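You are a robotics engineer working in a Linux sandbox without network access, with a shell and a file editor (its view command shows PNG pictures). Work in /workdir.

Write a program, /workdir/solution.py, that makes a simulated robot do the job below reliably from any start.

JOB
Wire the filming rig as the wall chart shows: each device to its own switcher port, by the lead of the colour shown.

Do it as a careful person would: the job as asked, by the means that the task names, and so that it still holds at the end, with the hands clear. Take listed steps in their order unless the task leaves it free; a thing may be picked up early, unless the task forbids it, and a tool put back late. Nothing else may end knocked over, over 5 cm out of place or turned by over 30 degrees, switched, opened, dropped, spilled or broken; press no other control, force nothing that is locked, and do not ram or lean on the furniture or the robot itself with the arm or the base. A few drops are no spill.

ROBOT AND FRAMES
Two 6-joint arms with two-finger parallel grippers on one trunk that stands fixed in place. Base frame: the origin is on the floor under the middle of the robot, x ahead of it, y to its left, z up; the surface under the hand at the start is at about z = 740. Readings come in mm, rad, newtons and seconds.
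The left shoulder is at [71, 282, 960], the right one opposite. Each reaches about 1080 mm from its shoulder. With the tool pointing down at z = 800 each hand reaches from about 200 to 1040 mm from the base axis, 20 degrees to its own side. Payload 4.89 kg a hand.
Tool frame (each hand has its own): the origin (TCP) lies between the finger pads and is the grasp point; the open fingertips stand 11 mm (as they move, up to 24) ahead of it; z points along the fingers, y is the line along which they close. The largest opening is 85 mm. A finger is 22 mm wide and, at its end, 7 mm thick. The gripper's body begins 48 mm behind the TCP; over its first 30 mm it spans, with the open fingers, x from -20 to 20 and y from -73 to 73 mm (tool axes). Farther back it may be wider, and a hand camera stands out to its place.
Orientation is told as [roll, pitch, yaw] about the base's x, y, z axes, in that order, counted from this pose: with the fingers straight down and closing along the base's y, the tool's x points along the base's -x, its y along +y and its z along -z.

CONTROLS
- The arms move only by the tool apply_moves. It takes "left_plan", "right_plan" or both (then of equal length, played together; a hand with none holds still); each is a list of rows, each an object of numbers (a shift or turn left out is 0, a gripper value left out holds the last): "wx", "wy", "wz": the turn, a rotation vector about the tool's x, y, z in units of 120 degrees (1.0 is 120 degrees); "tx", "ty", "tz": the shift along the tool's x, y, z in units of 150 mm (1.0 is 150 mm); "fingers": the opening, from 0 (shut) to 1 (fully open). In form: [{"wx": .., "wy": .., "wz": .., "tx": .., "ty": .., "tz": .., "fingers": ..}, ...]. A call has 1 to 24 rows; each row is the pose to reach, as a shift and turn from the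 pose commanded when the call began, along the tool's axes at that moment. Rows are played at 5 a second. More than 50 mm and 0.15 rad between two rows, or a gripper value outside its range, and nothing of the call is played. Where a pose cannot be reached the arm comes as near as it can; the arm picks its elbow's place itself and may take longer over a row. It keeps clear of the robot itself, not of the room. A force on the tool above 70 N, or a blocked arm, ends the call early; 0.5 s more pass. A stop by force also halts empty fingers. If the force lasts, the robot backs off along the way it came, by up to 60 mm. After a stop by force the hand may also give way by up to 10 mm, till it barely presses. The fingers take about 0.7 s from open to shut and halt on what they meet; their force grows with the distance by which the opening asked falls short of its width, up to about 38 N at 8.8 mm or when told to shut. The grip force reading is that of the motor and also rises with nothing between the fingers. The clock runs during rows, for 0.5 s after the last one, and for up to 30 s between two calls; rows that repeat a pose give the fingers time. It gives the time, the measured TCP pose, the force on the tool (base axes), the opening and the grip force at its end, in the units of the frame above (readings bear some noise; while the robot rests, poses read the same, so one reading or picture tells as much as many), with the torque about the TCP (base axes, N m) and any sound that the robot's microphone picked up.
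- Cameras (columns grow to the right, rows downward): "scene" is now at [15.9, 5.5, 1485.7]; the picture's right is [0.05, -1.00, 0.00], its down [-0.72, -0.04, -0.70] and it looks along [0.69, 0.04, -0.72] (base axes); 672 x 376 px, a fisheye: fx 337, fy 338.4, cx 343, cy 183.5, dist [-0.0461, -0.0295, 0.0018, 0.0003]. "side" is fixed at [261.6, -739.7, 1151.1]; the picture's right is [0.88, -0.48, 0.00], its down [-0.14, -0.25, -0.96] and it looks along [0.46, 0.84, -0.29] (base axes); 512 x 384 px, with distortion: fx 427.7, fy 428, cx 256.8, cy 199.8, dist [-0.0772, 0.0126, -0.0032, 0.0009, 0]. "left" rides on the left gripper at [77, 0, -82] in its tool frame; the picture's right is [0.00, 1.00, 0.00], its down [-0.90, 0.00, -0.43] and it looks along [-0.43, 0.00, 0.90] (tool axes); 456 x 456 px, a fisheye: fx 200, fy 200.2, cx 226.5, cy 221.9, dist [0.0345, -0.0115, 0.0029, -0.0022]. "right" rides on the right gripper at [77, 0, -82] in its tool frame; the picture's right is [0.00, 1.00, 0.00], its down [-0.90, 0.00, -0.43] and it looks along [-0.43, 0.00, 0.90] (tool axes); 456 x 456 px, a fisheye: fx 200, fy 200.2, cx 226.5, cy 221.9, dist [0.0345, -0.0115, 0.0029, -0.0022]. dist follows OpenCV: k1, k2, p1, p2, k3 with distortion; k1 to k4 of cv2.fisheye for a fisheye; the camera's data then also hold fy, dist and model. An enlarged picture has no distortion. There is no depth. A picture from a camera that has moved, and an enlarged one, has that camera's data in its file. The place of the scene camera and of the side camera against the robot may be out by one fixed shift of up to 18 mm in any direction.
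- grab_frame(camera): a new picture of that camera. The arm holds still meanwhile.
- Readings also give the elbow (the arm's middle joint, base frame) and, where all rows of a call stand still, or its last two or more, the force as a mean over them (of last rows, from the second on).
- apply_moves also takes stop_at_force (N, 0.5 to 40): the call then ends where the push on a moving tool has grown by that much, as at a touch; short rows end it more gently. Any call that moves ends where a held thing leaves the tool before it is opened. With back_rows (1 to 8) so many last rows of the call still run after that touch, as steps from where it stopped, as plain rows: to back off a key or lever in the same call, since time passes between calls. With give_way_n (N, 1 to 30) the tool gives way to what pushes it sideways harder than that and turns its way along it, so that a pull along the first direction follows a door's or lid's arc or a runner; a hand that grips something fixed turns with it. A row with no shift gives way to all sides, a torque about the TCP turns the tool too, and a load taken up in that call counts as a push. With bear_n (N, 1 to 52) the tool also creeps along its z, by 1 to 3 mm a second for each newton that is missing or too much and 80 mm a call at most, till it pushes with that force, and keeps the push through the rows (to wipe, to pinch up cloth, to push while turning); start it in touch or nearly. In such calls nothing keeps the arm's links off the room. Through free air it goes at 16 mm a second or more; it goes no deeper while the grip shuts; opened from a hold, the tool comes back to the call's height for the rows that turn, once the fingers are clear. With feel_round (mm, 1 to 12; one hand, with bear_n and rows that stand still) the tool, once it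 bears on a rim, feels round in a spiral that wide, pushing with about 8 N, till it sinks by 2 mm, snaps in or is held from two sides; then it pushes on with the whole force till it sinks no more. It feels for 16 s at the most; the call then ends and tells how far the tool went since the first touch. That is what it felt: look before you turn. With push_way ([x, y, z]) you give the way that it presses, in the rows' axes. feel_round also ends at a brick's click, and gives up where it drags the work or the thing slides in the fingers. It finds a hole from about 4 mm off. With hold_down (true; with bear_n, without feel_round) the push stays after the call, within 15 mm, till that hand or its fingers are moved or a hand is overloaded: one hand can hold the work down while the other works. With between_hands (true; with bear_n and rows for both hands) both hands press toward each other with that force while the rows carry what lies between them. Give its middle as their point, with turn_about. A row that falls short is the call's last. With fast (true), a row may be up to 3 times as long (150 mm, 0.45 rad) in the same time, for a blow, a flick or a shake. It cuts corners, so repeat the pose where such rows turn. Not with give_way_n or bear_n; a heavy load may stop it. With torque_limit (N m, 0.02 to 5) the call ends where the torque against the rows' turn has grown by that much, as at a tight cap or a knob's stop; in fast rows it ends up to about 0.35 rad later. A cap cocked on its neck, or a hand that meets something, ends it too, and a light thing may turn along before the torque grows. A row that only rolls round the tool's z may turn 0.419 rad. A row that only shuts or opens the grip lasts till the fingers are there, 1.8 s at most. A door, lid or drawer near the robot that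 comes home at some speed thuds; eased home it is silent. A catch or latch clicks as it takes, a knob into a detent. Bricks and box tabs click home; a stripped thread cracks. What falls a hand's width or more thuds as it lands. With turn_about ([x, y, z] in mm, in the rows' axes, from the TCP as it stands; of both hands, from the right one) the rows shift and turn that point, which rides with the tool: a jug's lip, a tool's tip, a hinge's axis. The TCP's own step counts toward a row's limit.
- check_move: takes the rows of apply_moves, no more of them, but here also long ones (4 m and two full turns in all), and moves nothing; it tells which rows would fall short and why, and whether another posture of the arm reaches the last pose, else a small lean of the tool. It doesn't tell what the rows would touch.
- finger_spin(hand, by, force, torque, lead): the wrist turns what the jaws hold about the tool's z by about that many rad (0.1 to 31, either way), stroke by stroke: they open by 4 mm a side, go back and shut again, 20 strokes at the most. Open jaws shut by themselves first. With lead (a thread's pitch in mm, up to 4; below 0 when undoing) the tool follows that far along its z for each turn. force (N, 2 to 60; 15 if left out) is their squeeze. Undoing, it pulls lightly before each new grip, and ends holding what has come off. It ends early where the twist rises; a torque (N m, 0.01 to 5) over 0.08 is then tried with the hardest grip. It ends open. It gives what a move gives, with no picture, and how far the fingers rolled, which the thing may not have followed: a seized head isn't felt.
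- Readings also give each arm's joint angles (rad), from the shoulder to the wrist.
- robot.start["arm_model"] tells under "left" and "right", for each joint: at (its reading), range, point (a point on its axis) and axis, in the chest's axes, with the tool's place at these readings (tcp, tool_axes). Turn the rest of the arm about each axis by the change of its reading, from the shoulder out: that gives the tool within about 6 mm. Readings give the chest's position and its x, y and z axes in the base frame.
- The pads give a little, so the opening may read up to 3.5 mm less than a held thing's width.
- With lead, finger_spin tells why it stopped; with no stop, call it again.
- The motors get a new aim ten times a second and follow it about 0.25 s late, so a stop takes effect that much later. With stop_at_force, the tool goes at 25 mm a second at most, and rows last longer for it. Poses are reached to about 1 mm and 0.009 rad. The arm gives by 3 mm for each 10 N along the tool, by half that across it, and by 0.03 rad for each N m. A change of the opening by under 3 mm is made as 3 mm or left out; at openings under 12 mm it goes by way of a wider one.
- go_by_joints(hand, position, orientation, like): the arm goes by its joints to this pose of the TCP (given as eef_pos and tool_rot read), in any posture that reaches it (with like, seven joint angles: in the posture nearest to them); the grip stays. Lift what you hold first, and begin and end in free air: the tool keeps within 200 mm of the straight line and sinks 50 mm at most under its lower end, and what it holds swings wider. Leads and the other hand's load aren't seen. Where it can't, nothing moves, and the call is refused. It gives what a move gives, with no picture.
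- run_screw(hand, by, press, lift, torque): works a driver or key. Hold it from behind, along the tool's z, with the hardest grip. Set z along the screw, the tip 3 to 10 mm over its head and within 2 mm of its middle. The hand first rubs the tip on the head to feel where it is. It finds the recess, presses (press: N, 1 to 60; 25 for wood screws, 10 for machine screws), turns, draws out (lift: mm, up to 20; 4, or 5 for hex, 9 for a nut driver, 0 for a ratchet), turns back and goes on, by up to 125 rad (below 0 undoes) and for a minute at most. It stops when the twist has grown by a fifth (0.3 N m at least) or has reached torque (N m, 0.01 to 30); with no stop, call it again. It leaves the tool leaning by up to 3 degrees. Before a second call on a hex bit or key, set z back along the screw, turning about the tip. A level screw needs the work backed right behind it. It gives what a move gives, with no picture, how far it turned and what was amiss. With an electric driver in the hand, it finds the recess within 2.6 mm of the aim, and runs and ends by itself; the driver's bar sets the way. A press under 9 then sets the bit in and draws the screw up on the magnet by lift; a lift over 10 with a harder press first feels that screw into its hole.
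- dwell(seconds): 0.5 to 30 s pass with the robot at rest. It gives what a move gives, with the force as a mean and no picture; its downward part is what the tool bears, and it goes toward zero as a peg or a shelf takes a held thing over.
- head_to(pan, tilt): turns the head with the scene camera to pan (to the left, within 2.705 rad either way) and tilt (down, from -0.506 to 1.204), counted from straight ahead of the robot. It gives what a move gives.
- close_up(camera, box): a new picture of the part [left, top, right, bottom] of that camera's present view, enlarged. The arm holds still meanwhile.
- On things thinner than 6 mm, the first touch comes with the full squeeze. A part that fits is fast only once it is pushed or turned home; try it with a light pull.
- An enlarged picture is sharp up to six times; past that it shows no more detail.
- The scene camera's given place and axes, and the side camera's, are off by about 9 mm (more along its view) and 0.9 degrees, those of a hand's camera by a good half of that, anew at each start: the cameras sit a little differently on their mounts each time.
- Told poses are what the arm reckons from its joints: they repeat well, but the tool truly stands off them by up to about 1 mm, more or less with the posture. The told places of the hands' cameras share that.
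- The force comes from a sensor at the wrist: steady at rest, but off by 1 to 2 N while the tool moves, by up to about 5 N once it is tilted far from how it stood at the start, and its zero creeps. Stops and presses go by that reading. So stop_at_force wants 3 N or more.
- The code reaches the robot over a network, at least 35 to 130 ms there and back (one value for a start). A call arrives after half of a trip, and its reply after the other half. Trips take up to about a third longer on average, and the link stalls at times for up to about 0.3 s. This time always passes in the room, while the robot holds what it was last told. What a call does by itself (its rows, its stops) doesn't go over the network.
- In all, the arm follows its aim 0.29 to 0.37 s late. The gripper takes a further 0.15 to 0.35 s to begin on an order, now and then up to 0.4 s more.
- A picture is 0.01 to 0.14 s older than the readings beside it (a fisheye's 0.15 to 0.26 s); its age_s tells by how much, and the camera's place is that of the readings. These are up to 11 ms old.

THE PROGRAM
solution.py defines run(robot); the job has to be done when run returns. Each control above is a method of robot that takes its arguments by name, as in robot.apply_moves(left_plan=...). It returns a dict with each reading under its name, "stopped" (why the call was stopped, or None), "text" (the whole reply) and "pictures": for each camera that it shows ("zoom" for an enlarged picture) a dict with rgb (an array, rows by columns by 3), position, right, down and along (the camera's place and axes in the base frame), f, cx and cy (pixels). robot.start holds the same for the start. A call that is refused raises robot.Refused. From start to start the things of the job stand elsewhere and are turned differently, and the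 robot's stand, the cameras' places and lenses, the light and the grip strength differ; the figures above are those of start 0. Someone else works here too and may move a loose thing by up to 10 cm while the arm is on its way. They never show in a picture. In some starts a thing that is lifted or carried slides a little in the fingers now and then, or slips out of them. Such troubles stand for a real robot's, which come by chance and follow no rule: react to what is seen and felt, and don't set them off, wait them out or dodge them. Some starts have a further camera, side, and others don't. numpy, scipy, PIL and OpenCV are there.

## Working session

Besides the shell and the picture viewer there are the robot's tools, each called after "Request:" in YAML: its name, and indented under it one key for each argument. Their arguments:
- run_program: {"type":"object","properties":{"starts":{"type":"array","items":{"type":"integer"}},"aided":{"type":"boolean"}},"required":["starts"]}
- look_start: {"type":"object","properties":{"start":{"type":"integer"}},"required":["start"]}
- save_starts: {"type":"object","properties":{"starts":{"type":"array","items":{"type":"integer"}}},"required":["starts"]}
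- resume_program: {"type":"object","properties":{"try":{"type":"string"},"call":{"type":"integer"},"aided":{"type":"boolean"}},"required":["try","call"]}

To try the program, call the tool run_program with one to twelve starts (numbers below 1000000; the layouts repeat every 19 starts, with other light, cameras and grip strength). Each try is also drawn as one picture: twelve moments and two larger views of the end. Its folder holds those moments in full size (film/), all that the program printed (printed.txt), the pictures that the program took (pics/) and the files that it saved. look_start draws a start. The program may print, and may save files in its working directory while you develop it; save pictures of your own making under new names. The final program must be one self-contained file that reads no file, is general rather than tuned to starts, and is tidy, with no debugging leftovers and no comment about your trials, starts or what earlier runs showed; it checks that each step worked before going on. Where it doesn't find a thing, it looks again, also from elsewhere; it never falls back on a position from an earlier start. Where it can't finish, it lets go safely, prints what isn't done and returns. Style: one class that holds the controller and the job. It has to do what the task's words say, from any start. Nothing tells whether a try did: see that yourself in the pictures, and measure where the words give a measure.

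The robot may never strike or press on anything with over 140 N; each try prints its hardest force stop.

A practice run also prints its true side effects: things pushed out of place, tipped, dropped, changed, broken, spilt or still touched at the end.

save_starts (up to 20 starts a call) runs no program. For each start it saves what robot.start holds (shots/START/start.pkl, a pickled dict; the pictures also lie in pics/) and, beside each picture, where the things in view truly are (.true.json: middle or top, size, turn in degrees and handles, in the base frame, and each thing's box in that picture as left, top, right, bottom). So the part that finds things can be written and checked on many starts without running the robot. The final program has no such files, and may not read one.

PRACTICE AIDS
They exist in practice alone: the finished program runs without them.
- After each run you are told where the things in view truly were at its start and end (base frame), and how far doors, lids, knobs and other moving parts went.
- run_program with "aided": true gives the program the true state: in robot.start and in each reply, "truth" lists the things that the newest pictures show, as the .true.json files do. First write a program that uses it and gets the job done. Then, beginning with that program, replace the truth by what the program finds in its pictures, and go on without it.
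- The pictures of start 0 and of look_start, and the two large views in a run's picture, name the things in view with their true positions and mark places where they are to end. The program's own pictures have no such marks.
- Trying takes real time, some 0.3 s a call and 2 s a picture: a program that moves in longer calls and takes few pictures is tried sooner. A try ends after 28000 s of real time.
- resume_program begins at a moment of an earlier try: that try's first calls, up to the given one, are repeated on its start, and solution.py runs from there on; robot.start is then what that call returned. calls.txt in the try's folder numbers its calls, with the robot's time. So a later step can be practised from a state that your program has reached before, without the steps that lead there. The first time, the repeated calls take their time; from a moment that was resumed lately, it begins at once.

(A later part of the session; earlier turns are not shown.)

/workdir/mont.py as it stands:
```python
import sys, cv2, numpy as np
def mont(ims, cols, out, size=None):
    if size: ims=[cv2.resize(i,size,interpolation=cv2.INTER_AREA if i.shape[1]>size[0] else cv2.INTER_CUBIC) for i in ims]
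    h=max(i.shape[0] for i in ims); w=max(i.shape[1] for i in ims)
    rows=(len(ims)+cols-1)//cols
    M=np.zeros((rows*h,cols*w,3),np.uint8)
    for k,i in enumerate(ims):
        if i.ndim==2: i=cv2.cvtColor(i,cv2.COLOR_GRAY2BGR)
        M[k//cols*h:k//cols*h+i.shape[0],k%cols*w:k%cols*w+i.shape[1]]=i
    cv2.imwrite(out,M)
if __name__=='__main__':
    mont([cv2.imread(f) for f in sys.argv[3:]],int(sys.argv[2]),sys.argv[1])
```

Request:
run_program:
  starts: [0]

```text
start 0: the program ran to its end; ended at 6 s after 10 calls; force stops 0; side effects: none; picture: runs/002_start0/film.png
truly, at the start (base frame, mm): red lead middle [691.0, 108.0, 745.0]; red plug middle [628.0, 363.0, 746.0], turned 11.0 degrees; red plug middle [743.0, -149.0, 746.0], turned -176.0 degrees; blue lead middle [720.0, 137.0, 743.0]; blue plug middle [704.0, 363.0, 746.0], turned 0.0 degrees; blue plug middle [754.0, -88.0, 746.0], turned -176.0 degrees; green lead middle [537.0, 45.0, 743.0]; green plug middle [528.0, 275.0, 746.0], turned 2.0 degrees; green plug middle [546.0, -185.0, 746.0], turned -178.0 degrees; white lead middle [713.0, -65.0, 743.0]; white plug middle [690.0, 197.0, 746.0], turned 5.0 degrees; white plug middle [747.0, -325.0, 746.0], turned -172.0 degrees; yellow lead middle [723.0, 22.0, 744.0]; yellow plug middle [747.0, 271.0, 746.0], turned 14.0 degrees; yellow plug middle [689.0, -225.0, 746.0], turned -165.0 degrees
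truly, at the end (base frame, mm): red lead middle [691.0, 108.0, 745.0]; red plug middle [628.0, 363.0, 746.0], turned 11.0 degrees; red plug middle [743.0, -149.0, 746.0], turned -176.0 degrees; blue lead middle [720.0, 137.0, 743.0]; blue plug middle [704.0, 363.0, 746.0], turned 0.0 degrees; blue plug middle [754.0, -88.0, 746.0], turned -176.0 degrees; green lead middle [537.0, 45.0, 743.0]; green plug middle [528.0, 275.0, 746.0], turned 2.0 degrees; green plug middle [546.0, -185.0, 746.0], turned -178.0 degrees; white lead middle [713.0, -65.0, 743.0]; white plug middle [690.0, 197.0, 746.0], turned 5.0 degrees; white plug middle [747.0, -325.0, 746.0], turned -172.0 degrees; yellow lead middle [723.0, 22.0, 744.0]; yellow plug middle [747.0, 271.0, 746.0], turned 14.0 degrees; yellow plug middle [689.0, -225.0, 746.0], turned -165.0 degrees
02, 0.01]
right_gripper_width: 85.2
right_grasp_force: 0.1
right_joint angles: [-0.237, -0.045, 0.0, 1.854, 1.808, 1.571, -0.239]
right_elbow: [43.1, -408.9, 1385.0]
chest position: [-0.2, -0.1, 959.9]
chest axes: [[1.0, -0.0001, -0.0001], [0.0001, 1.0, 0.0001], [0.0001, -0.0001, 1.0]]
head pan, tilt: [0.054, 0.801]
l1 (456, 456, 3) {'position': array([592.3, 100.3, 904.6]), 'right': array([-0.0038,  1.    ,  0.0017]), 'down': array([0.5896, 0.0009, 0.8077]), 'along': array([ 0.8077,  0.004 , -0.5896]), 'f': 200.0, 'cx': 226.5, 'cy': 221.9, 'fy': 200.2, 'dist': array([ 0.0345, -0.0115,  0.0029, -0.0022]), 'model': 'fisheye', 'age_s': 0.247}
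taken
l1z (456, 456, 3) {'position': array([592.2, 100.3, 904.6]), 'right': array([-0.0035,  1.    ,  0.0013]), 'down': array([0.5895, 0.001 , 0.8077]), 'along': array([ 0.8077,  0.0037, -0.5895]), 'f': 258.1, 'cx': 224.1, 'cy': 213.0, 'age_s': 0.25}
s1 (384, 512, 3) {'position': array([ 261.6, -739.7, 1151.1]), 'right': array([ 0.876 , -0.4822,  0.    ]), 'down': array([-0.1387, -0.2521, -0.9577]), 'along': array([ 0.4618,  0.839 , -0.2877]), 'f': 427.7, 'cx': 256.8, 'cy': 199.8, 'fy': 428.0, 'dist': array([-0.0772,  0.0126, -0.0032,  0.0009,  0.    ]), 'model': 'radial', 'age_s': 0.083}
time_s: 6.5
left_eef_pos: [692.1, 99.7, 882.9]
left_tool_rot: [0.001, -0.497, 0.004]
left_force: [0.5, 0.2, 0.4]
left_wrist_torque: [-0.01, 0.07, -0.03]
left_gripper_width: 43.2
left_grasp_force: 0.1
left_joint angles: [0.333, 0.55, 0.0, 1.787, 2.812, 1.73, 0.298]
left_elbow: [268.0, 340.9, 1321.8]
right_eef_pos: [540.2, -398.7, 1050.3]
right_tool_rot: [0.0, 0.0, 0.0]
right_force: [0.3, 0.5, 0.1]
right_wrist_torque: [-0.07, 0.02, 0.01]
right_gripper_width: 85.2
right_grasp_force: 0.2
right_joint angles: [-0.237, -0.045, 0.0, 1.854, 1.808, 1.571, -0.239]
right_elbow: [43.1, -408.9, 1385.0]
left joints allow a turn about the tool's z of: [3.316, -2.618]
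chest position: [-0.2, 0.0, 959.9]
chest axes: [[1.0, 0.0, 0.0], [0.0, 1.0, 0.0], [0.0, 0.0, 1.0]]
head pan, tilt: [0.054, 0.801]
dict_keys(['stopped', 'text', 'time_s', 'left_eef_pos', 'left_tool_rot', 'left_force', 'left_wrist_torque', 'left_gripper_width', 'left_grasp_force', 'left_joint angles', 'left_elbow', 'right_eef_pos', 'right_tool_rot', 'right_force', 'right_wrist_torque', 'right_gripper_width', 'right_grasp_force', 'right_joint angles', 'right_elbow', "left joints allow a turn about the tool's z of", 'chest position', 'chest axes', 'head pan, tilt', 'pictures']) dict_keys([])
```

```bash
cd /workdir; ls -R runs/002_start0; cat runs/002_start0/calls.txt; head -c 3000 runs/002_start0/printed.txt; cd runs/002_start0; python3 ../../mont.py ../../v/a.png 2 chart.png d1.png d2.png d3.png;python3 ../../mont.py ../../v/b.png 3 l1.png l1z.png s1.png
```

```text
runs/002_start0:
calls.txt
chart.pkl
chart.png
d1.pkl
d1.png
d2.pkl
d2.png
d3.pkl
d3.png
film
film.png
l1.pkl
l1.png
l1z.pkl
l1z.png
pics
printed.txt
s1.pkl
s1.png
solution.py

runs/002_start0/film:
00_0s.png
01_0s.png
02_0s.png
03_6s.png
04_6s.png
05_6s.png
06_6s.png
07_6s.png
08_6s.png
09_6s.png
10_6s.png
11_6s.png

runs/002_start0/pics:
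000_left.json
000_left.png
000_right.json
000_right.png
000_scene.json
000_scene.png
000_side.json
000_side.png
001_zoom.json
001_zoom.png
002_zoom.json
002_zoom.png
003_zoom.json
003_zoom.png
004_zoom.json
004_zoom.png
007_left.json
007_left.png
008_zoom.json
008_zoom.png
009_side.json
009_side.png
1 0.1 s close_up
2 0.2 s close_up
3 0.2 s close_up
4 0.3 s close_up
5 2.7 s go_by_joints
6 4.7 s go_by_joints
7 4.8 s grab_frame
8 4.9 s close_up
9 4.9 s grab_frame
10 6.5 s apply_moves
chart (672, 672, 3) {'position': array([  15.9,    5.5, 1485.7]), 'right': array([ 0.0545, -0.9985,  0.    ]), 'down': array([-0.717 , -0.0392, -0.696 ]), 'along': array([ 0.695 ,  0.0379, -0.718 ]), 'f': 1341.8, 'cx': 265.4, 'cy': 964.7, 'age_s': 0.185}
3.98 times; it has an f, cx and cy of its own
d1 (672, 672, 3) {'position': array([  15.9,    5.5, 1485.7]), 'right': array([ 0.0545, -0.9985,  0.    ]), 'down': array([-0.7169, -0.0391, -0.696 ]), 'along': array([ 0.695,  0.038, -0.718]), 'f': 1684.3, 'cx': 635.7, 'cy': 568.4, 'age_s': 0.175}
d2 (672, 672, 3) {'position': array([  15.9,    5.5, 1485.7]), 'right': array([ 0.0545, -0.9985,  0.    ]), 'down': array([-0.717 , -0.0391, -0.696 ]), 'along': array([ 0.695,  0.038, -0.718]), 'f': 2205.5, 'cx': 356.6, 'cy': 593.5, 'age_s': 0.198}
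d3 (384, 512, 3) {'position': array([ 261.6, -739.7, 1151.1]), 'right': array([ 0.876 , -0.4822,  0.    ]), 'down': array([-0.1387, -0.2521, -0.9577]), 'along': array([ 0.4618,  0.839 , -0.2877]), 'f': 850.2, 'cx': 13.5, 'cy': 128.6, 'age_s': 0.106}
time_s: 2.7
left_eef_pos: [637.9, 333.4, 1040.5]
left_tool_rot: [0.0, 0.0, -0.002]
left_force: [0.0, -0.3, 0.0]
left_wrist_torque: [0.03, 0.01, 0.0]
left_gripper_width: 85.2
left_grasp_force: 0.1
left_joint angles: [-0.082, 0.209, 0.0, 1.602, 1.81, 1.571, -0.084]
left_elbow: [148.2, 420.1, 1376.0]
right_eef_pos: [540.2, -399.7, 1050.3]
right_tool_rot: [0.0, 0.0, 0.0]
right_force: [0.4, 0.1, 0.0]
right_wrist_torque: [-0.02, 0.04, 0.01]
right_gripper_width: 85.2
right_grasp_force: 0.1
right_joint angles: [-0.239, -0.045, 0.0, 1.854, 1.808, 1.571, -0.241]
right_elbow: [43.1, -408.9, 1385.0]
chest position: [-0.2, 0.0, 959.9]
chest axes: [[1.0, 0.0, 0.0], [0.0, 1.0, 0.0], [0.0, 0.0, 1.0]]
head pan, tilt: [0.054, 0.801]
time_s: 4.7
left_eef_pos: [699.8, 99.5, 870.0]
left_tool_rot: [0.004, -0.496, 0.003]
left_force: [0.4, 0.4, 0.4]
left_wrist_torque: [-0.06, 0.06, -0.05]
left_gripper_width: 85.2
left_grasp_force: 0.1
left_joint angles: [0.33, 0.583, 0.0, 1.773, 2.829, 1.73, 0.295]
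left_elbow: [278.9, 337.0, 1314.9]
right_eef_pos: [540.1, -398.9, 1050.2]
right_tool_rot: [0.0, 0.0, 0.0]
right_force: [0.3, 0.2, -0.1]
right_wrist_torque: [-0.03, 0.02, 0.01]
right_gripper_width: 85.2
right_grasp_force: 0.1
right_joint angles: [-0.237, -0.045, 0.0, 1.854, 1.808, 1.571, -0.239]
right_elbow: [43.1, -408.9, 1385.0]
chest position: [-0.2, -0.1, 959.9]
chest axes: [[1.0, -0.0001, -0.0001], [0.0001, 1.0, 0.0001], [0.0001, -0.0001, 1.0]]
head pan, tilt: [0.054, 0.801]
l1 (456, 456, 3) {'position': array([592.3, 100.3, 904.6]), 'right': array([-0.0038,  1.    ,  0.0017]), 'down': array([0.5896, 0.0009, 0.8077]), 'along': array([ 0.8077,  0.004 , -0.5896]), 'f': 200.0, 'cx': 226.5, 'cy': 221.9, 'fy': 200.2, 'dist': array([ 0.0345, -0.0115,  0.0029, -0.0022]), 'model': 'fisheye', 'age_s': 0.247}
taken
l1z (456, 456, 3) {'position': array([592.2, 100.3, 904.6]), 'right': array([-0.0035,  1.    ,  0.0013]), 'down': array([0.5895, 0.001 , 0.8
```

View /workdir/v/a.png

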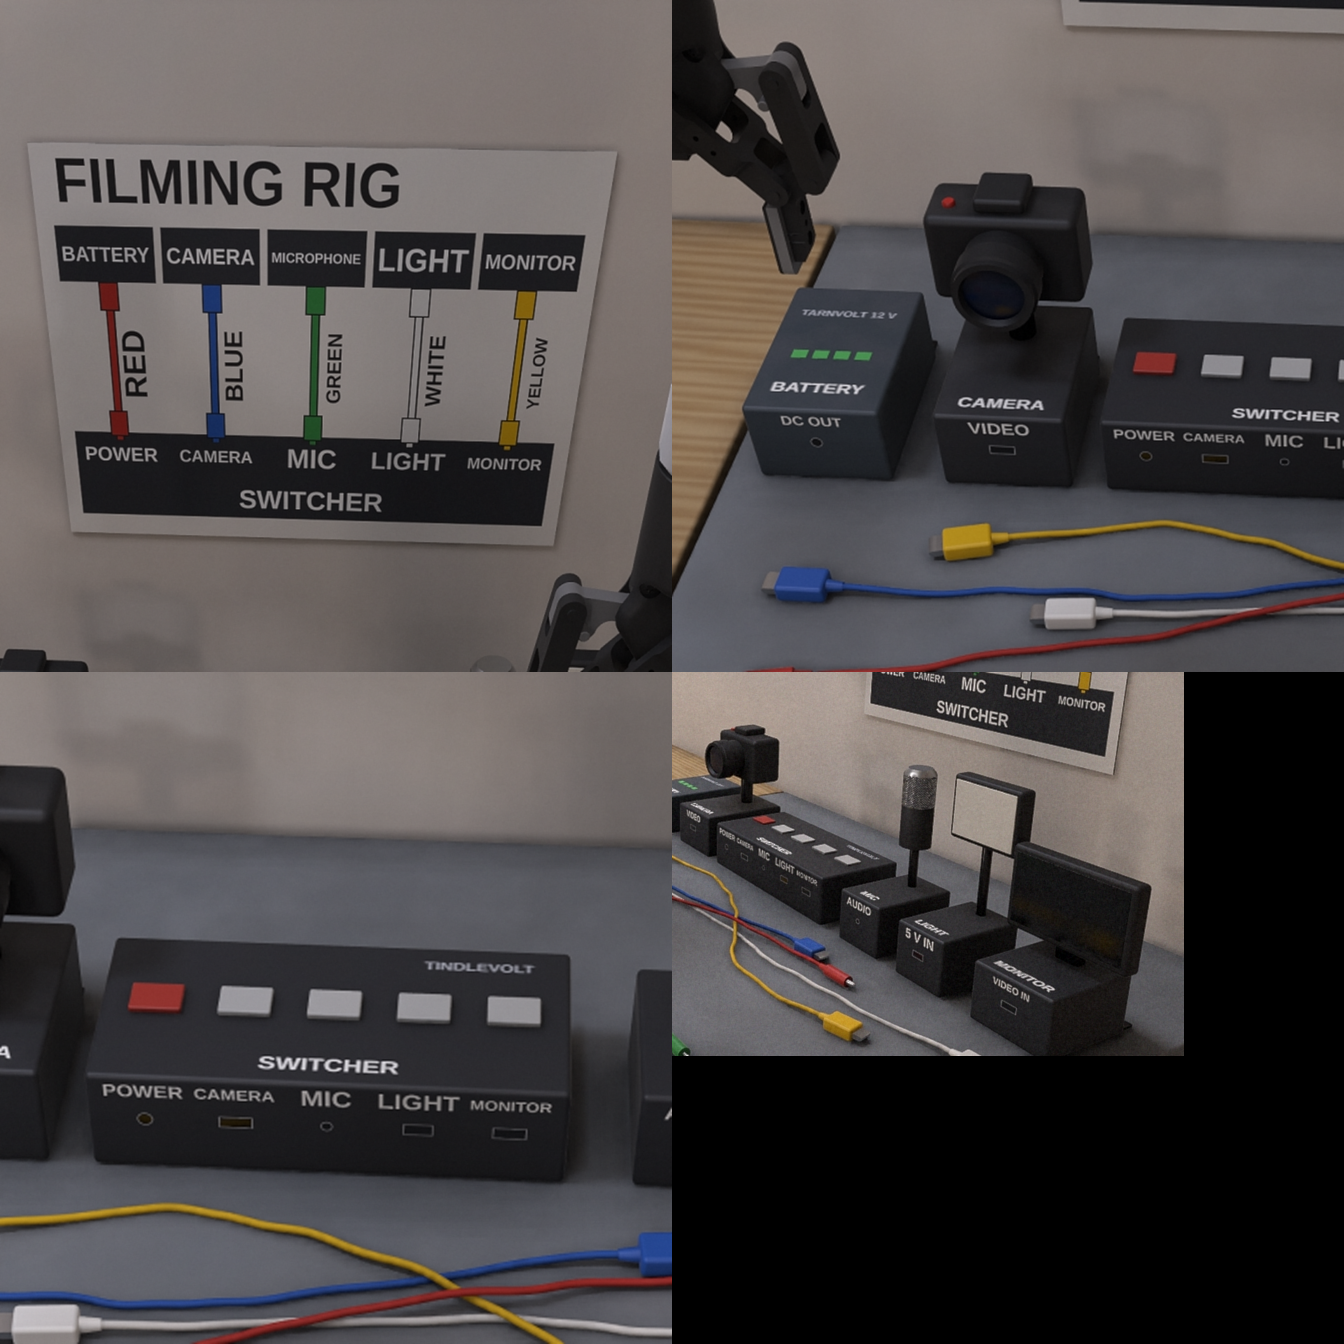

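View /workdir/v/b.png

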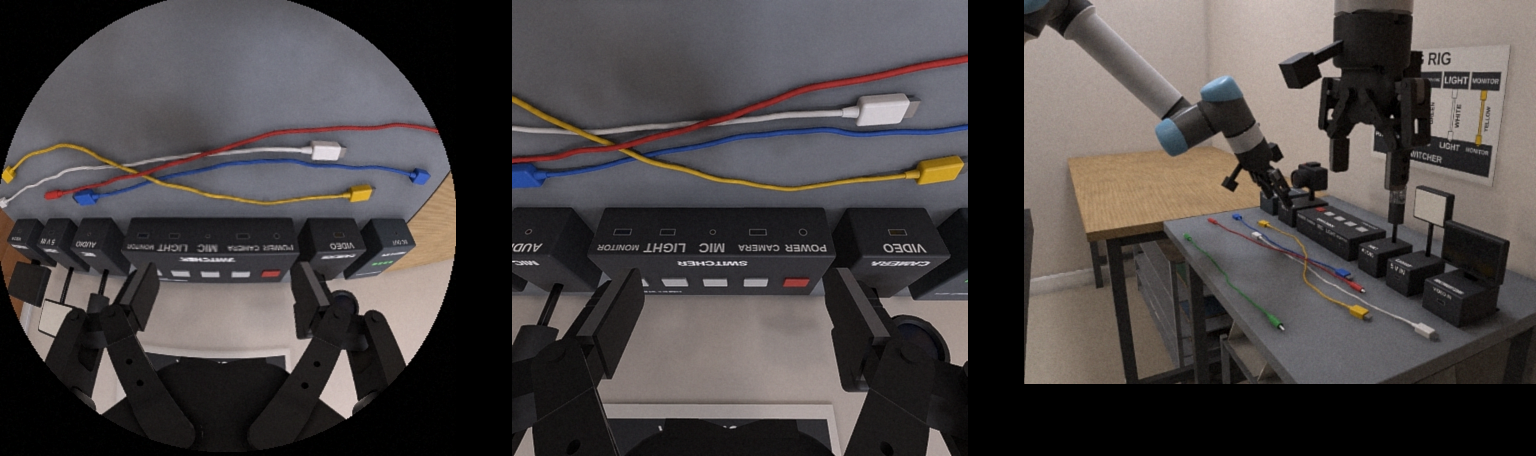

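```bash
cd /workdir; cat > base.py <<'E'
import numpy as np, pickle, cv2, os, time
from scipy.spatial.transform import Rotation as Ro
R0=np.diag([-1.,1,-1])
def rot(rpy): return Ro.from_euler('xyz',rpy).as_matrix()@R0
def rpy(R): return Ro.from_matrix(R@R0).as_euler('xyz')
class B:
    def __init__(s,robot):
        s.r=robot; s.last=robot.start; s.n=0
    def upd(s,r):
        if 'left_eef_pos' in r: s.last=r
        return r
    def pose(s,h): return np.array(s.last[h+'_eef_pos']),rot(s.last[h+'_tool_rot'])
    def rows(s,h,p,R,n,fingers=None):
        p0,Rr=s.pose(h)
        d=Rr.T@(np.array(p)-p0); w=Ro.from_matrix(Rr.T@R).as_rotvec()
        rows=[]
        for i in range(1,n+1):
            a=i/n
            row=dict(zip(('tx','ty','tz'),map(float,d*a/150))); row.update(zip(('wx','wy','wz'),map(float,w*a/np.radians(120))))
            if fingers is not None: row['fingers']=fingers/85
            rows.append(row)
        return rows
    def move(s,step=30,fingers=None,**kw):
        goals={h:kw.pop(h) for h in ('left','right') if h in kw}
        n=1
        for h,(p,R) in goals.items():
            p0,Rr=s.pose(h)
            n=max(n,int(np.ceil(np.linalg.norm(np.array(p)-p0)/step)),int(np.ceil(np.linalg.norm(Ro.from_matrix(Rr.T@R).as_rotvec())/0.12)))
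        n=min(n,24)
        r=s.upd(s.r.apply_moves(**{h+'_plan':s.rows(h,p,R,n,fingers) for h,(p,R) in goals.items()},**kw))
        if r['stopped']: print('stopped',r['stopped'])
        return r
    def grip(s,h,w):
        return s.upd(s.r.apply_moves(**{h+'_plan':[dict(fingers=w/85)]}))
    def save(s,name,r,key):
        p=dict(r['pictures'][key]); p['state']={k:v for k,v in s.last.items() if k not in('pictures','text')}; p['truth']=r.get('truth')
        cv2.imwrite(name+'.png',p['rgb'][:,:,::-1]); pickle.dump(p,open(name+'.pkl','wb')); return p
    def snap(s,name,cam,box=None):
        if box is None: return s.save(name,s.r.grab_frame(camera=cam),cam)
        return s.save(name,s.r.close_up(camera=cam,box=[int(b) for b in box]),'zoom')
    def px(s,c,P):
        v=np.array(P)-c['position']; x,y,z=v@c['right'],v@c['down'],v@c['along']
        r=np.hypot(x,y); t=np.arctan2(r,z); k=c['dist']; td=t*(1+k[0]*t*t+k[1]*t**4+k[2]*t**6+k[3]*t**8)
        return np.array([c['cx']+c['f']*td*x/r,c['cy']+c['fy']*td*y/r])
    def zoomat(s,name,h,P,half=38):
        c=dict(s.r.start['pictures'].get(h) or s.c0[h]); 
        p,R=s.pose(h); c['position']=p+R@[77,0,-82]; c['right']=R@[0,1,0]; c['down']=R@[-.9034,0,-.4289]; c['along']=R@[-.4289,0,.9034]
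        u,v=s.px(c,P); return s.snap(name,h,[u-half,v-half,u+half,v+half])
E
cat > exp.py <<'E'
def run(robot):
    print(os.getcwd(), os.path.exists('/workdir/base.py'))
    b=B(robot)
    print(robot.start.get('truth'))
    b.move(right=([540,-450,1050],rot([0,0,0])))
    R=rot([0,-0.5,0])
    for i,y in enumerate([370,270,180,100,20,-85,-165,-270]):
        if i==5:
            b.move(left=([600,400,1000],rot([0,0,0])))
        h='left' if i<5 else 'right'
        b.move(**{h:([740,y,860],R)}); b.move(**{h:([760,y,810],R)})
        b.snap(f'w{i}',h); b.zoomat(f'z{i}',h,[815,y,772],half=60)
    b.move(right=([640,-300,900],rot([0,0,0])))
    for n,(x,y) in dict(yellow=(689,-225),white=(747,-325),green=(546,-185),red=(743,-149),blue=(754,-88)).items():
        b.move(right=([x,y,810],rot([0,0,0])))
        b.zoomat('p_'+n,'right',[x,y,746],half=45)
        b.move(right=([x,y-40,800],rot([0,0,np.pi/2]))) if n in('green',) else None
        if n=='green': b.zoomat('q_'+n,'right',[x,y,746],half=45)
E
cat base.py exp.py > solution.py
```

```text
(no output)
```

Request:
run_program:
  starts: [0]
  aided: true

```text
start 0: the program ran to its end; ended at 49 s after 47 calls; force stops 0; side effects: none; picture: runs/003_start0/film.png
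truly, at the start (base frame, mm): red lead middle [691.0, 108.0, 745.0]; red plug middle [628.0, 363.0, 746.0], turned 11.0 degrees; red plug middle [743.0, -149.0, 746.0], turned -176.0 degrees; blue lead middle [720.0, 137.0, 743.0]; blue plug middle [704.0, 363.0, 746.0], turned 0.0 degrees; blue plug middle [754.0, -88.0, 746.0], turned -176.0 degrees; green lead middle [537.0, 45.0, 743.0]; green plug middle [528.0, 275.0, 746.0], turned 2.0 degrees; green plug middle [546.0, -185.0, 746.0], turned -178.0 degrees; white lead middle [713.0, -65.0, 743.0]; white plug middle [690.0, 197.0, 746.0], turned 5.0 degrees; white plug middle [747.0, -325.0, 746.0], turned -172.0 degrees; yellow lead middle [723.0, 22.0, 744.0]; yellow plug middle [747.0, 271.0, 746.0], turned 14.0 degrees; yellow plug middle [689.0, -225.0, 746.0], turned -165.0 degrees
truly, at the end (base frame, mm): red lead middle [691.0, 108.0, 745.0]; red plug middle [628.0, 363.0, 746.0], turned 11.0 degrees; red plug middle [743.0, -149.0, 746.0], turned -176.0 degrees; blue lead middle [720.0, 137.0, 743.0]; blue plug middle [704.0, 363.0, 746.0], turned 0.0 degrees; blue plug middle [754.0, -88.0, 746.0], turned -176.0 degrees; green lead middle [537.0, 45.0, 743.0]; green plug middle [528.0, 275.0, 746.0], turned 2.0 degrees; green plug middle [546.0, -185.0, 746.0], turned -178.0 degrees; white lead middle [713.0, -65.0, 743.0]; white plug middle [690.0, 197.0, 746.0], turned 5.0 degrees; white plug middle [747.0, -325.0, 746.0], turned -172.0 degrees; yellow lead middle [723.0, 22.0, 744.0]; yellow plug middle [747.0, 271.0, 746.0], turned 14.0 degrees; yellow plug middle [689.0, -225.0, 746.0], turned -165.0 degrees; torque multiplier leaflet middle [860.0, -178.0, 483.0], turned -180.0 degrees
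/workdir/runs/003_start0 True
[{'name': 'red lead', 'centre': [691.0, 108.0, 745.0], 'corners': [[632.0, 340.0, 746.0], [742.0, -127.0, 746.0], [742.0, -127.0, 746.0], [632.0, 340.0, 746.0]], 'top_z': 750.0}, {'name': 'red plug', 'centre': [628.0, 363.0, 746.0], 'size': [12.0, 12.0, 50.0], 'yaw': 11.0, 'tilt': 90, 'foot_top_z': [739.0, 753.0]}, {'name': 'red plug', 'centre': [743.0, -149.0, 746.0], 'size': [12.0, 12.0, 50.0], 'yaw': -176.0, 'tilt': 90, 'foot_top_z': [739.0, 753.0]}, {'name': 'blue lead', 'centre': [720.0, 137.0, 743.0], 'corners': [[704.0, 341.0, 746.0], [752.0, -66.0, 746.0], [752.0, -66.0, 746.0], [704.0, 341.0, 746.0]], 'top_z': 746.0}, {'name': 'blue plug', 'centre': [704.0, 363.0, 746.0], 'size': [20.0, 12.0, 49.0], 'yaw': 0.0, 'tilt': 90, 'foot_top_z': [740.0, 752.0]}, {'name': 'blue plug', 'centre': [754.0, -88.0, 746.0], 'size': [20.0, 12.0, 49.0], 'yaw': -176.0, 'tilt': 90, 'foot_top_z': [740.0, 752.0]}, {'name': 'green lead', 'centre': [537.0, 45.0, 743.0], 'corners': [[529.0, 250.0, 746.0], [545.0, -160.0, 746.0], [545.0, -160.0, 746.0], [529.0, 250.0, 746.0]], 'top_z': 746.0}, {'name': 'green plug', 'centre': [528.0, 275.0, 746.0], 'size': [12.0, 12.0, 54.0], 'yaw': 2.0, 'tilt': 90, 'foot_top_z': [740.0, 752.0]}, {'name': 'green plug', 'centre': [546.0, -185.0, 746.0], 'size': [12.0, 12.0, 54.0], 'yaw': -178.0, 'tilt': 90, 'foot_top_z': [740.0, 752.0]}, {'name': 'white lead', 'centre': [713.0, -65.0, 743.0], 'corners': [[692.0, 174.0, 746.0], [744.0, -302.0, 746.0], [744.0, -302.0, 746.0], [692.0, 174.0, 746.0]], 'top_z': 746.0}, {'name': 'white plug', 'centre': [690.0, 197.0, 746.0], 'size': [17.0, 12.0, 49.0], 'yaw': 5.0, 'tilt': 90, 'foot_top_z': [740.0, 752.0]}, {'name': 'white plug', 'centre': [747.0, -325.0, 746.0], 'size': [17.0, 12.0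, 49.0], 'yaw': -172.0, 'tilt': 90, 'foot_top_z': [740.0, 752.0]}, {'name': 'yellow lead', 'centre': [723.0, 22.0, 744.0], 'corners': [[683.0, -204.0, 746.0], [683.0, -204.0, 746.0], [752.0, 249.0, 746.0], [752.0, 249.0, 746.0]], 'top_z': 746.0}, {'name': 'yellow plug', 'centre': [747.0, 271.0, 746.0], 'size': [20.0, 12.0, 49.0], 'yaw': 14.0, 'tilt': 90, 'foot_top_z': [740.0, 752.0]}, {'name': 'yellow plug', 'centre': [689.0, -225.0, 746.0], 'size': [20.0, 12.0, 49.0], 'yaw': -165.0, 'tilt': 90, 'foot_top_z': [740.0, 752.0]}]
```

```bash
cd /workdir/runs/003_start0; python3 ../../mont.py ../../v/a.png 4 z?.png;python3 ../../mont.py ../../v/b.png 3 p_*.png q_*.png
```

```text
(no output)
```

View /workdir/v/a.png

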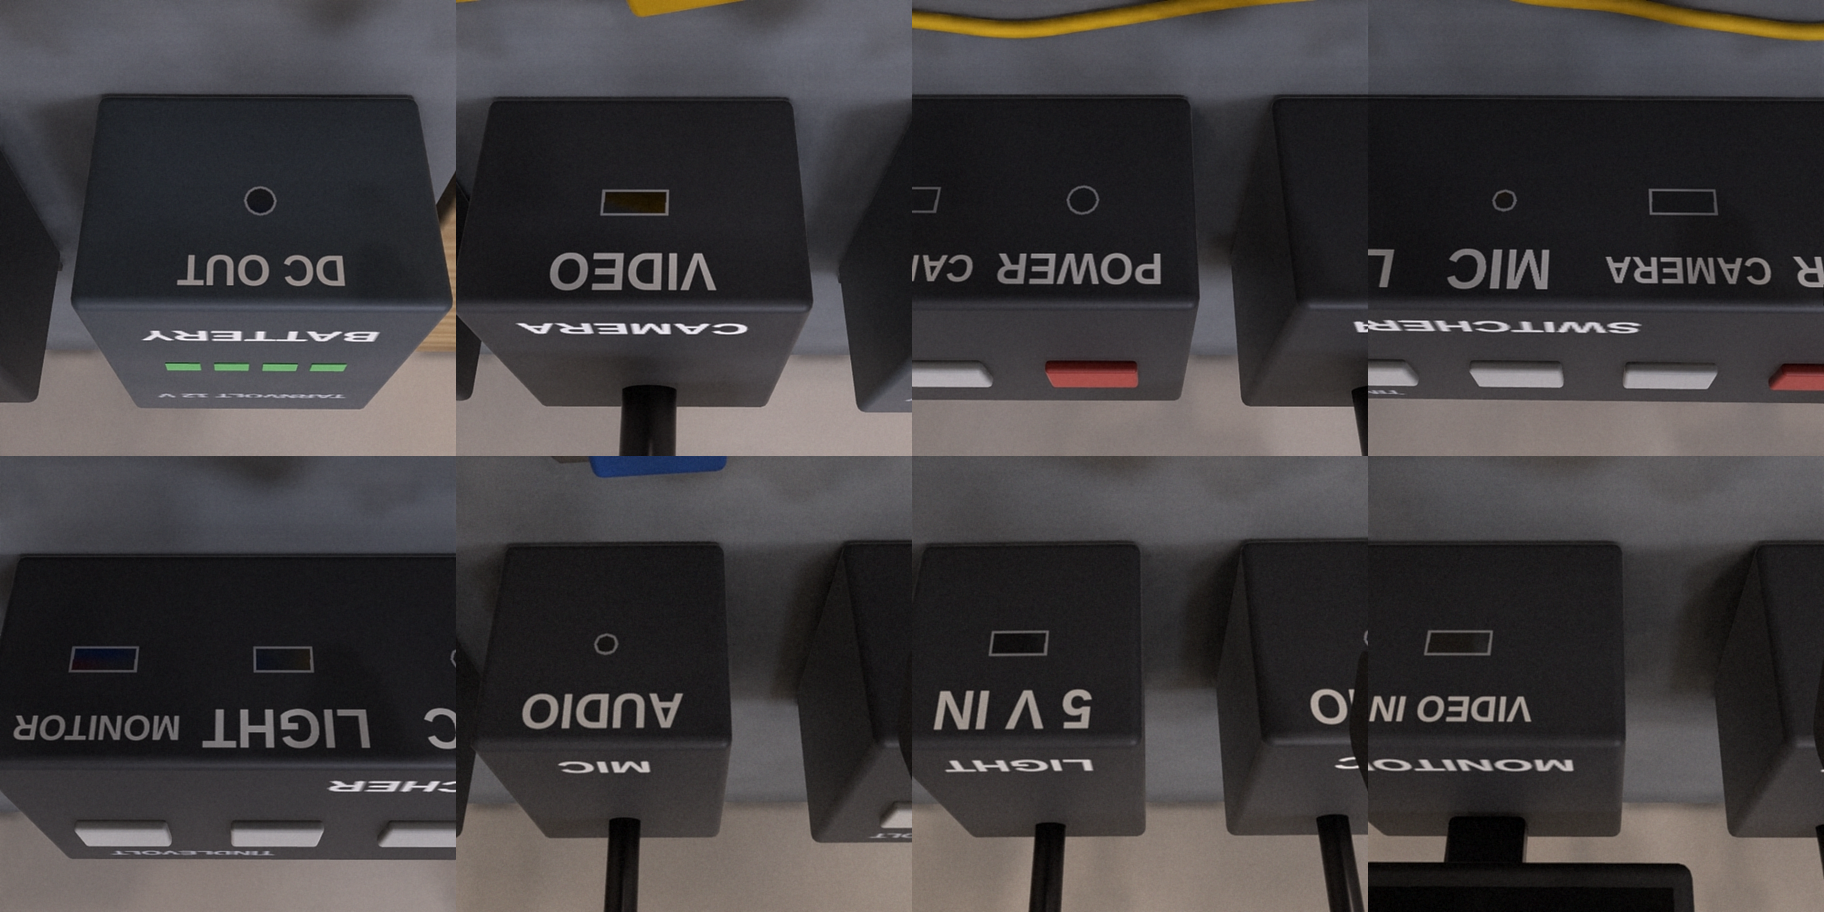

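View /workdir/v/b.png

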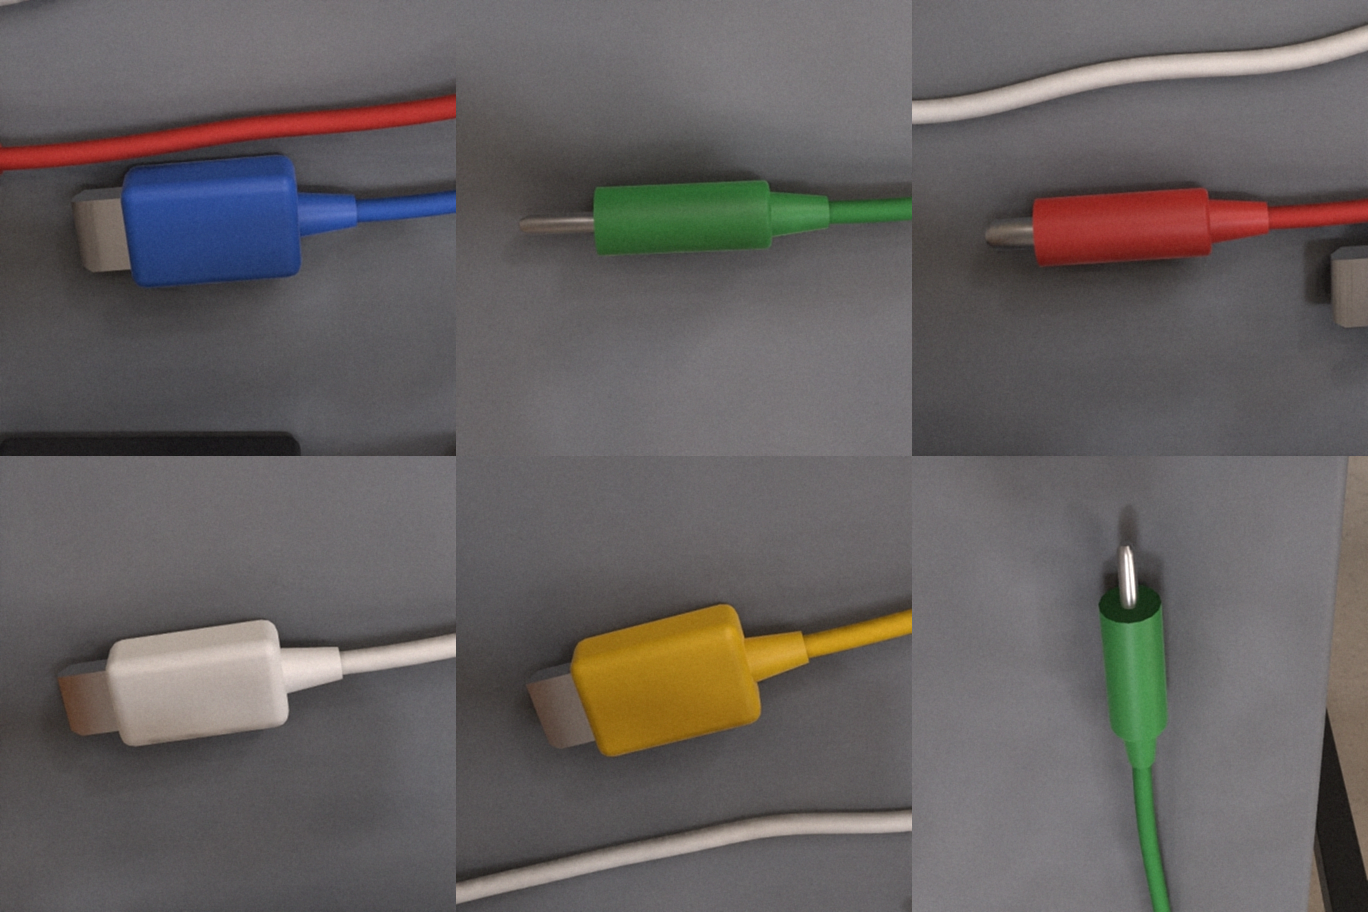

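```bash
cd /workdir; cat > solution.py <<'E'
import sys; sys.path.insert(0,'/workdir')
from base import *
def run(robot):
    b=B(robot)
    for h,P,park in (('left',np.array([822,160,770]),('right',[540,-450,1050])),('right',np.array([822,-85,770]),('left',[540,450,1050]))):
        b.move(**{park[0]:(park[1],rot([0,0,0]))})
        b.move(**{h:(P+[-100,0,120],rot([0,0,0]))})
        for i,(d,e) in enumerate([((-70,0,50),(0,0,0)),((-70,0,30),(0,-.5,0)),((-120,0,60),(0,-.2,0)),((-60,40,50),(0,-.2,-.7)),((-60,-40,50),(0,-.2,.7)),((-70,0,60),(0.4,-.2,0)),((-70,0,60),(-0.4,-.2,0)),((-70,40,50),(0,-.2,0.2)),((-70,-40,50),(0,-.2,-0.2)),((-100,0,70),(0,.25,0))]):
            b.move(**{h:(P+d,rot(e))}); b.upd(robot.dwell(seconds=0.5))
            b.zoomat(f'c_{h}{i}',h,P,half=50)
        # table touch
        b.move(**{h:([600,P[1],800],rot([0,0,0]))},fingers=0)
        b.move(**{h:([600,P[1],775],rot([0,0,0]))})
        b.zoomat(f'f_{h}',h,[600,P[1],760],half=60)
        r=b.move(**{h:([600,P[1],755],rot([0,0,0]))},step=1,stop_at_force=3); print(r['text'])
        r=b.upd(robot.dwell(seconds=0.5)); print(r[h+'_eef_pos'],r[h+'_force'])
        b.move(**{h:([600,P[1],900],rot([0,0,0]))},fingers=85)
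E
```

```text
(no output)
```

Request:
run_program:
  starts: [0]

```text
start 0: the program ran to its end; ended at 90 s after 76 calls; force stops 0; side effects: none; picture: runs/004_start0/film.png
truly, at the start (base frame, mm): red lead middle [691.0, 108.0, 745.0]; red plug middle [628.0, 363.0, 746.0], turned 11.0 degrees; red plug middle [743.0, -149.0, 746.0], turned -176.0 degrees; blue lead middle [720.0, 137.0, 743.0]; blue plug middle [704.0, 363.0, 746.0], turned 0.0 degrees; blue plug middle [754.0, -88.0, 746.0], turned -176.0 degrees; green lead middle [537.0, 45.0, 743.0]; green plug middle [528.0, 275.0, 746.0], turned 2.0 degrees; green plug middle [546.0, -185.0, 746.0], turned -178.0 degrees; white lead middle [713.0, -65.0, 743.0]; white plug middle [690.0, 197.0, 746.0], turned 5.0 degrees; white plug middle [747.0, -325.0, 746.0], turned -172.0 degrees; yellow lead middle [723.0, 22.0, 744.0]; yellow plug middle [747.0, 271.0, 746.0], turned 14.0 degrees; yellow plug middle [689.0, -225.0, 746.0], turned -165.0 degrees
truly, at the end (base frame, mm): red lead middle [691.0, 108.0, 745.0]; red plug middle [628.0, 363.0, 746.0], turned 11.0 degrees; red plug middle [743.0, -149.0, 746.0], turned -176.0 degrees; blue lead middle [720.0, 137.0, 743.0]; blue plug middle [704.0, 363.0, 746.0], turned 0.0 degrees; blue plug middle [754.0, -88.0, 746.0], turned -176.0 degrees; green lead middle [537.0, 45.0, 743.0]; green plug middle [528.0, 275.0, 746.0], turned 2.0 degrees; green plug middle [546.0, -185.0, 746.0], turned -178.0 degrees; white lead middle [713.0, -65.0, 743.0]; white plug middle [690.0, 197.0, 746.0], turned 5.0 degrees; white plug middle [747.0, -325.0, 746.0], turned -172.0 degrees; yellow lead middle [723.0, 22.0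, 744.0]; yellow plug middle [747.0, 271.0, 746.0], turned 14.0 degrees; yellow plug middle [689.0, -225.0, 746.0], turned -165.0 degrees
stopped stopped in row 14 (left hand): the force on the tool changed by as much as was asked; the commanded pose now lies on the row's line, as far along as the tool got
time_s: 41.7
left_eef_pos: [600.5, 160.1, 764.1]
left_tool_rot: [-0.005, 0.0, 0.004]
left_force: [-0.2, -0.4, 0.8]
left_wrist_torque: [0.05, -0.04, 0.0]
left_gripper_width: 0.0
left_grasp_force: 26.7
left_joint angles: [0.222, 0.597, 0.0, 1.869, 2.466, 1.566, 0.225]
left_elbow: [291.0, 361.0, 1312.0]
right_eef_pos: [540.3, -450.0, 1050.2]
right_tool_rot: [0.0, 0.0, 0.0]
right_force: [0.0, 0.2, 0.1]
right_wrist_torque: [-0.04, -0.01, 0.04]
right_gripper_width: 85.2
right_grasp_force: 0.0
right_joint angles: [-0.344, -0.044, 0.0, 1.852, 1.808, 1.571, -0.346]
right_elbow: [45.1, -406.9, 1385.0]
left joints allow a turn about the tool's z of: [3.142, -2.793]
chest position: [-0.2, 0.0, 959.9]
chest axes: [[1.0, 0.0, 0.0], [0.0, 1.0, 0.0], [0.0, 0.0, 1.0]]
head pan, tilt: [0.054, 0.801]
stopped in row 14 (left hand): the force on the tool changed by as much as was asked; the commanded pose now lies on the row's line, as far along as the tool got
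[600.5, 160.1, 764.1] [-0.2, 0.0, 0.4]
stopped stopped in row 14 (right hand): the force on the tool changed by as much as was asked; the commanded pose now lies on the row's line, as far along as the tool got
time_s: 87.1
left_eef_pos: [541.0, 450.4, 1048.8]
left_tool_rot: [0.0, -0.004, -0.009]
left_force: [-0.4, 0.1, 0.0]
left_wrist_torque: [-0.02, -0.07, 0.01]
left_gripper_width: 85.2
left_grasp_force: 0.0
left_joint angles: [-0.346, -0.044, 0.0, 1.855, 1.815, 1.569, -0.354]
left_elbow: [45.0, 407.0, 1385.0]
right_eef_pos: [600.4, -84.9, 763.4]
right_tool_rot: [-0.009, 0.002, 0.007]
right_force: [0.6, 0.2, 0.7]
right_wrist_torque: [-0.03, 0.04, 0.02]
right_gripper_width: 0.0
right_grasp_force: 30.3
right_joint angles: [0.346, 0.658, 0.0, 1.749, 2.4, 1.578, 0.339]
right_elbow: [302.1, -326.1, 1295.9]
right joints allow a turn about the tool's z of: [2.618, -3.316]
chest position: [-0.2, 0.0, 959.9]
chest axes: [[1.0, 0.0, 0.0], [0.0, 1.0, 0.0], [0.0, 0.0, 1.0]]
head pan, tilt: [0.054, 0.801]
stopped in row 14 (right hand): the force on the tool changed by as much as was asked; the commanded pose now lies on the row's line, as far along as the tool got
[600.4, -84.9, 763.4] [0.2, 0.2, 0.5]
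```

```bash
cd /workdir/runs/004_start0; python3 -c "
import sys; sys.path.insert(0,'/workdir')
from mont import *
mont([cv2.imread(f) for f in [f'c_left{i}.png' for i in range(10)]+['f_left.png','f_right.png']],4,'/workdir/v/a.png',(400,400))"
```

```text
(no output)
```

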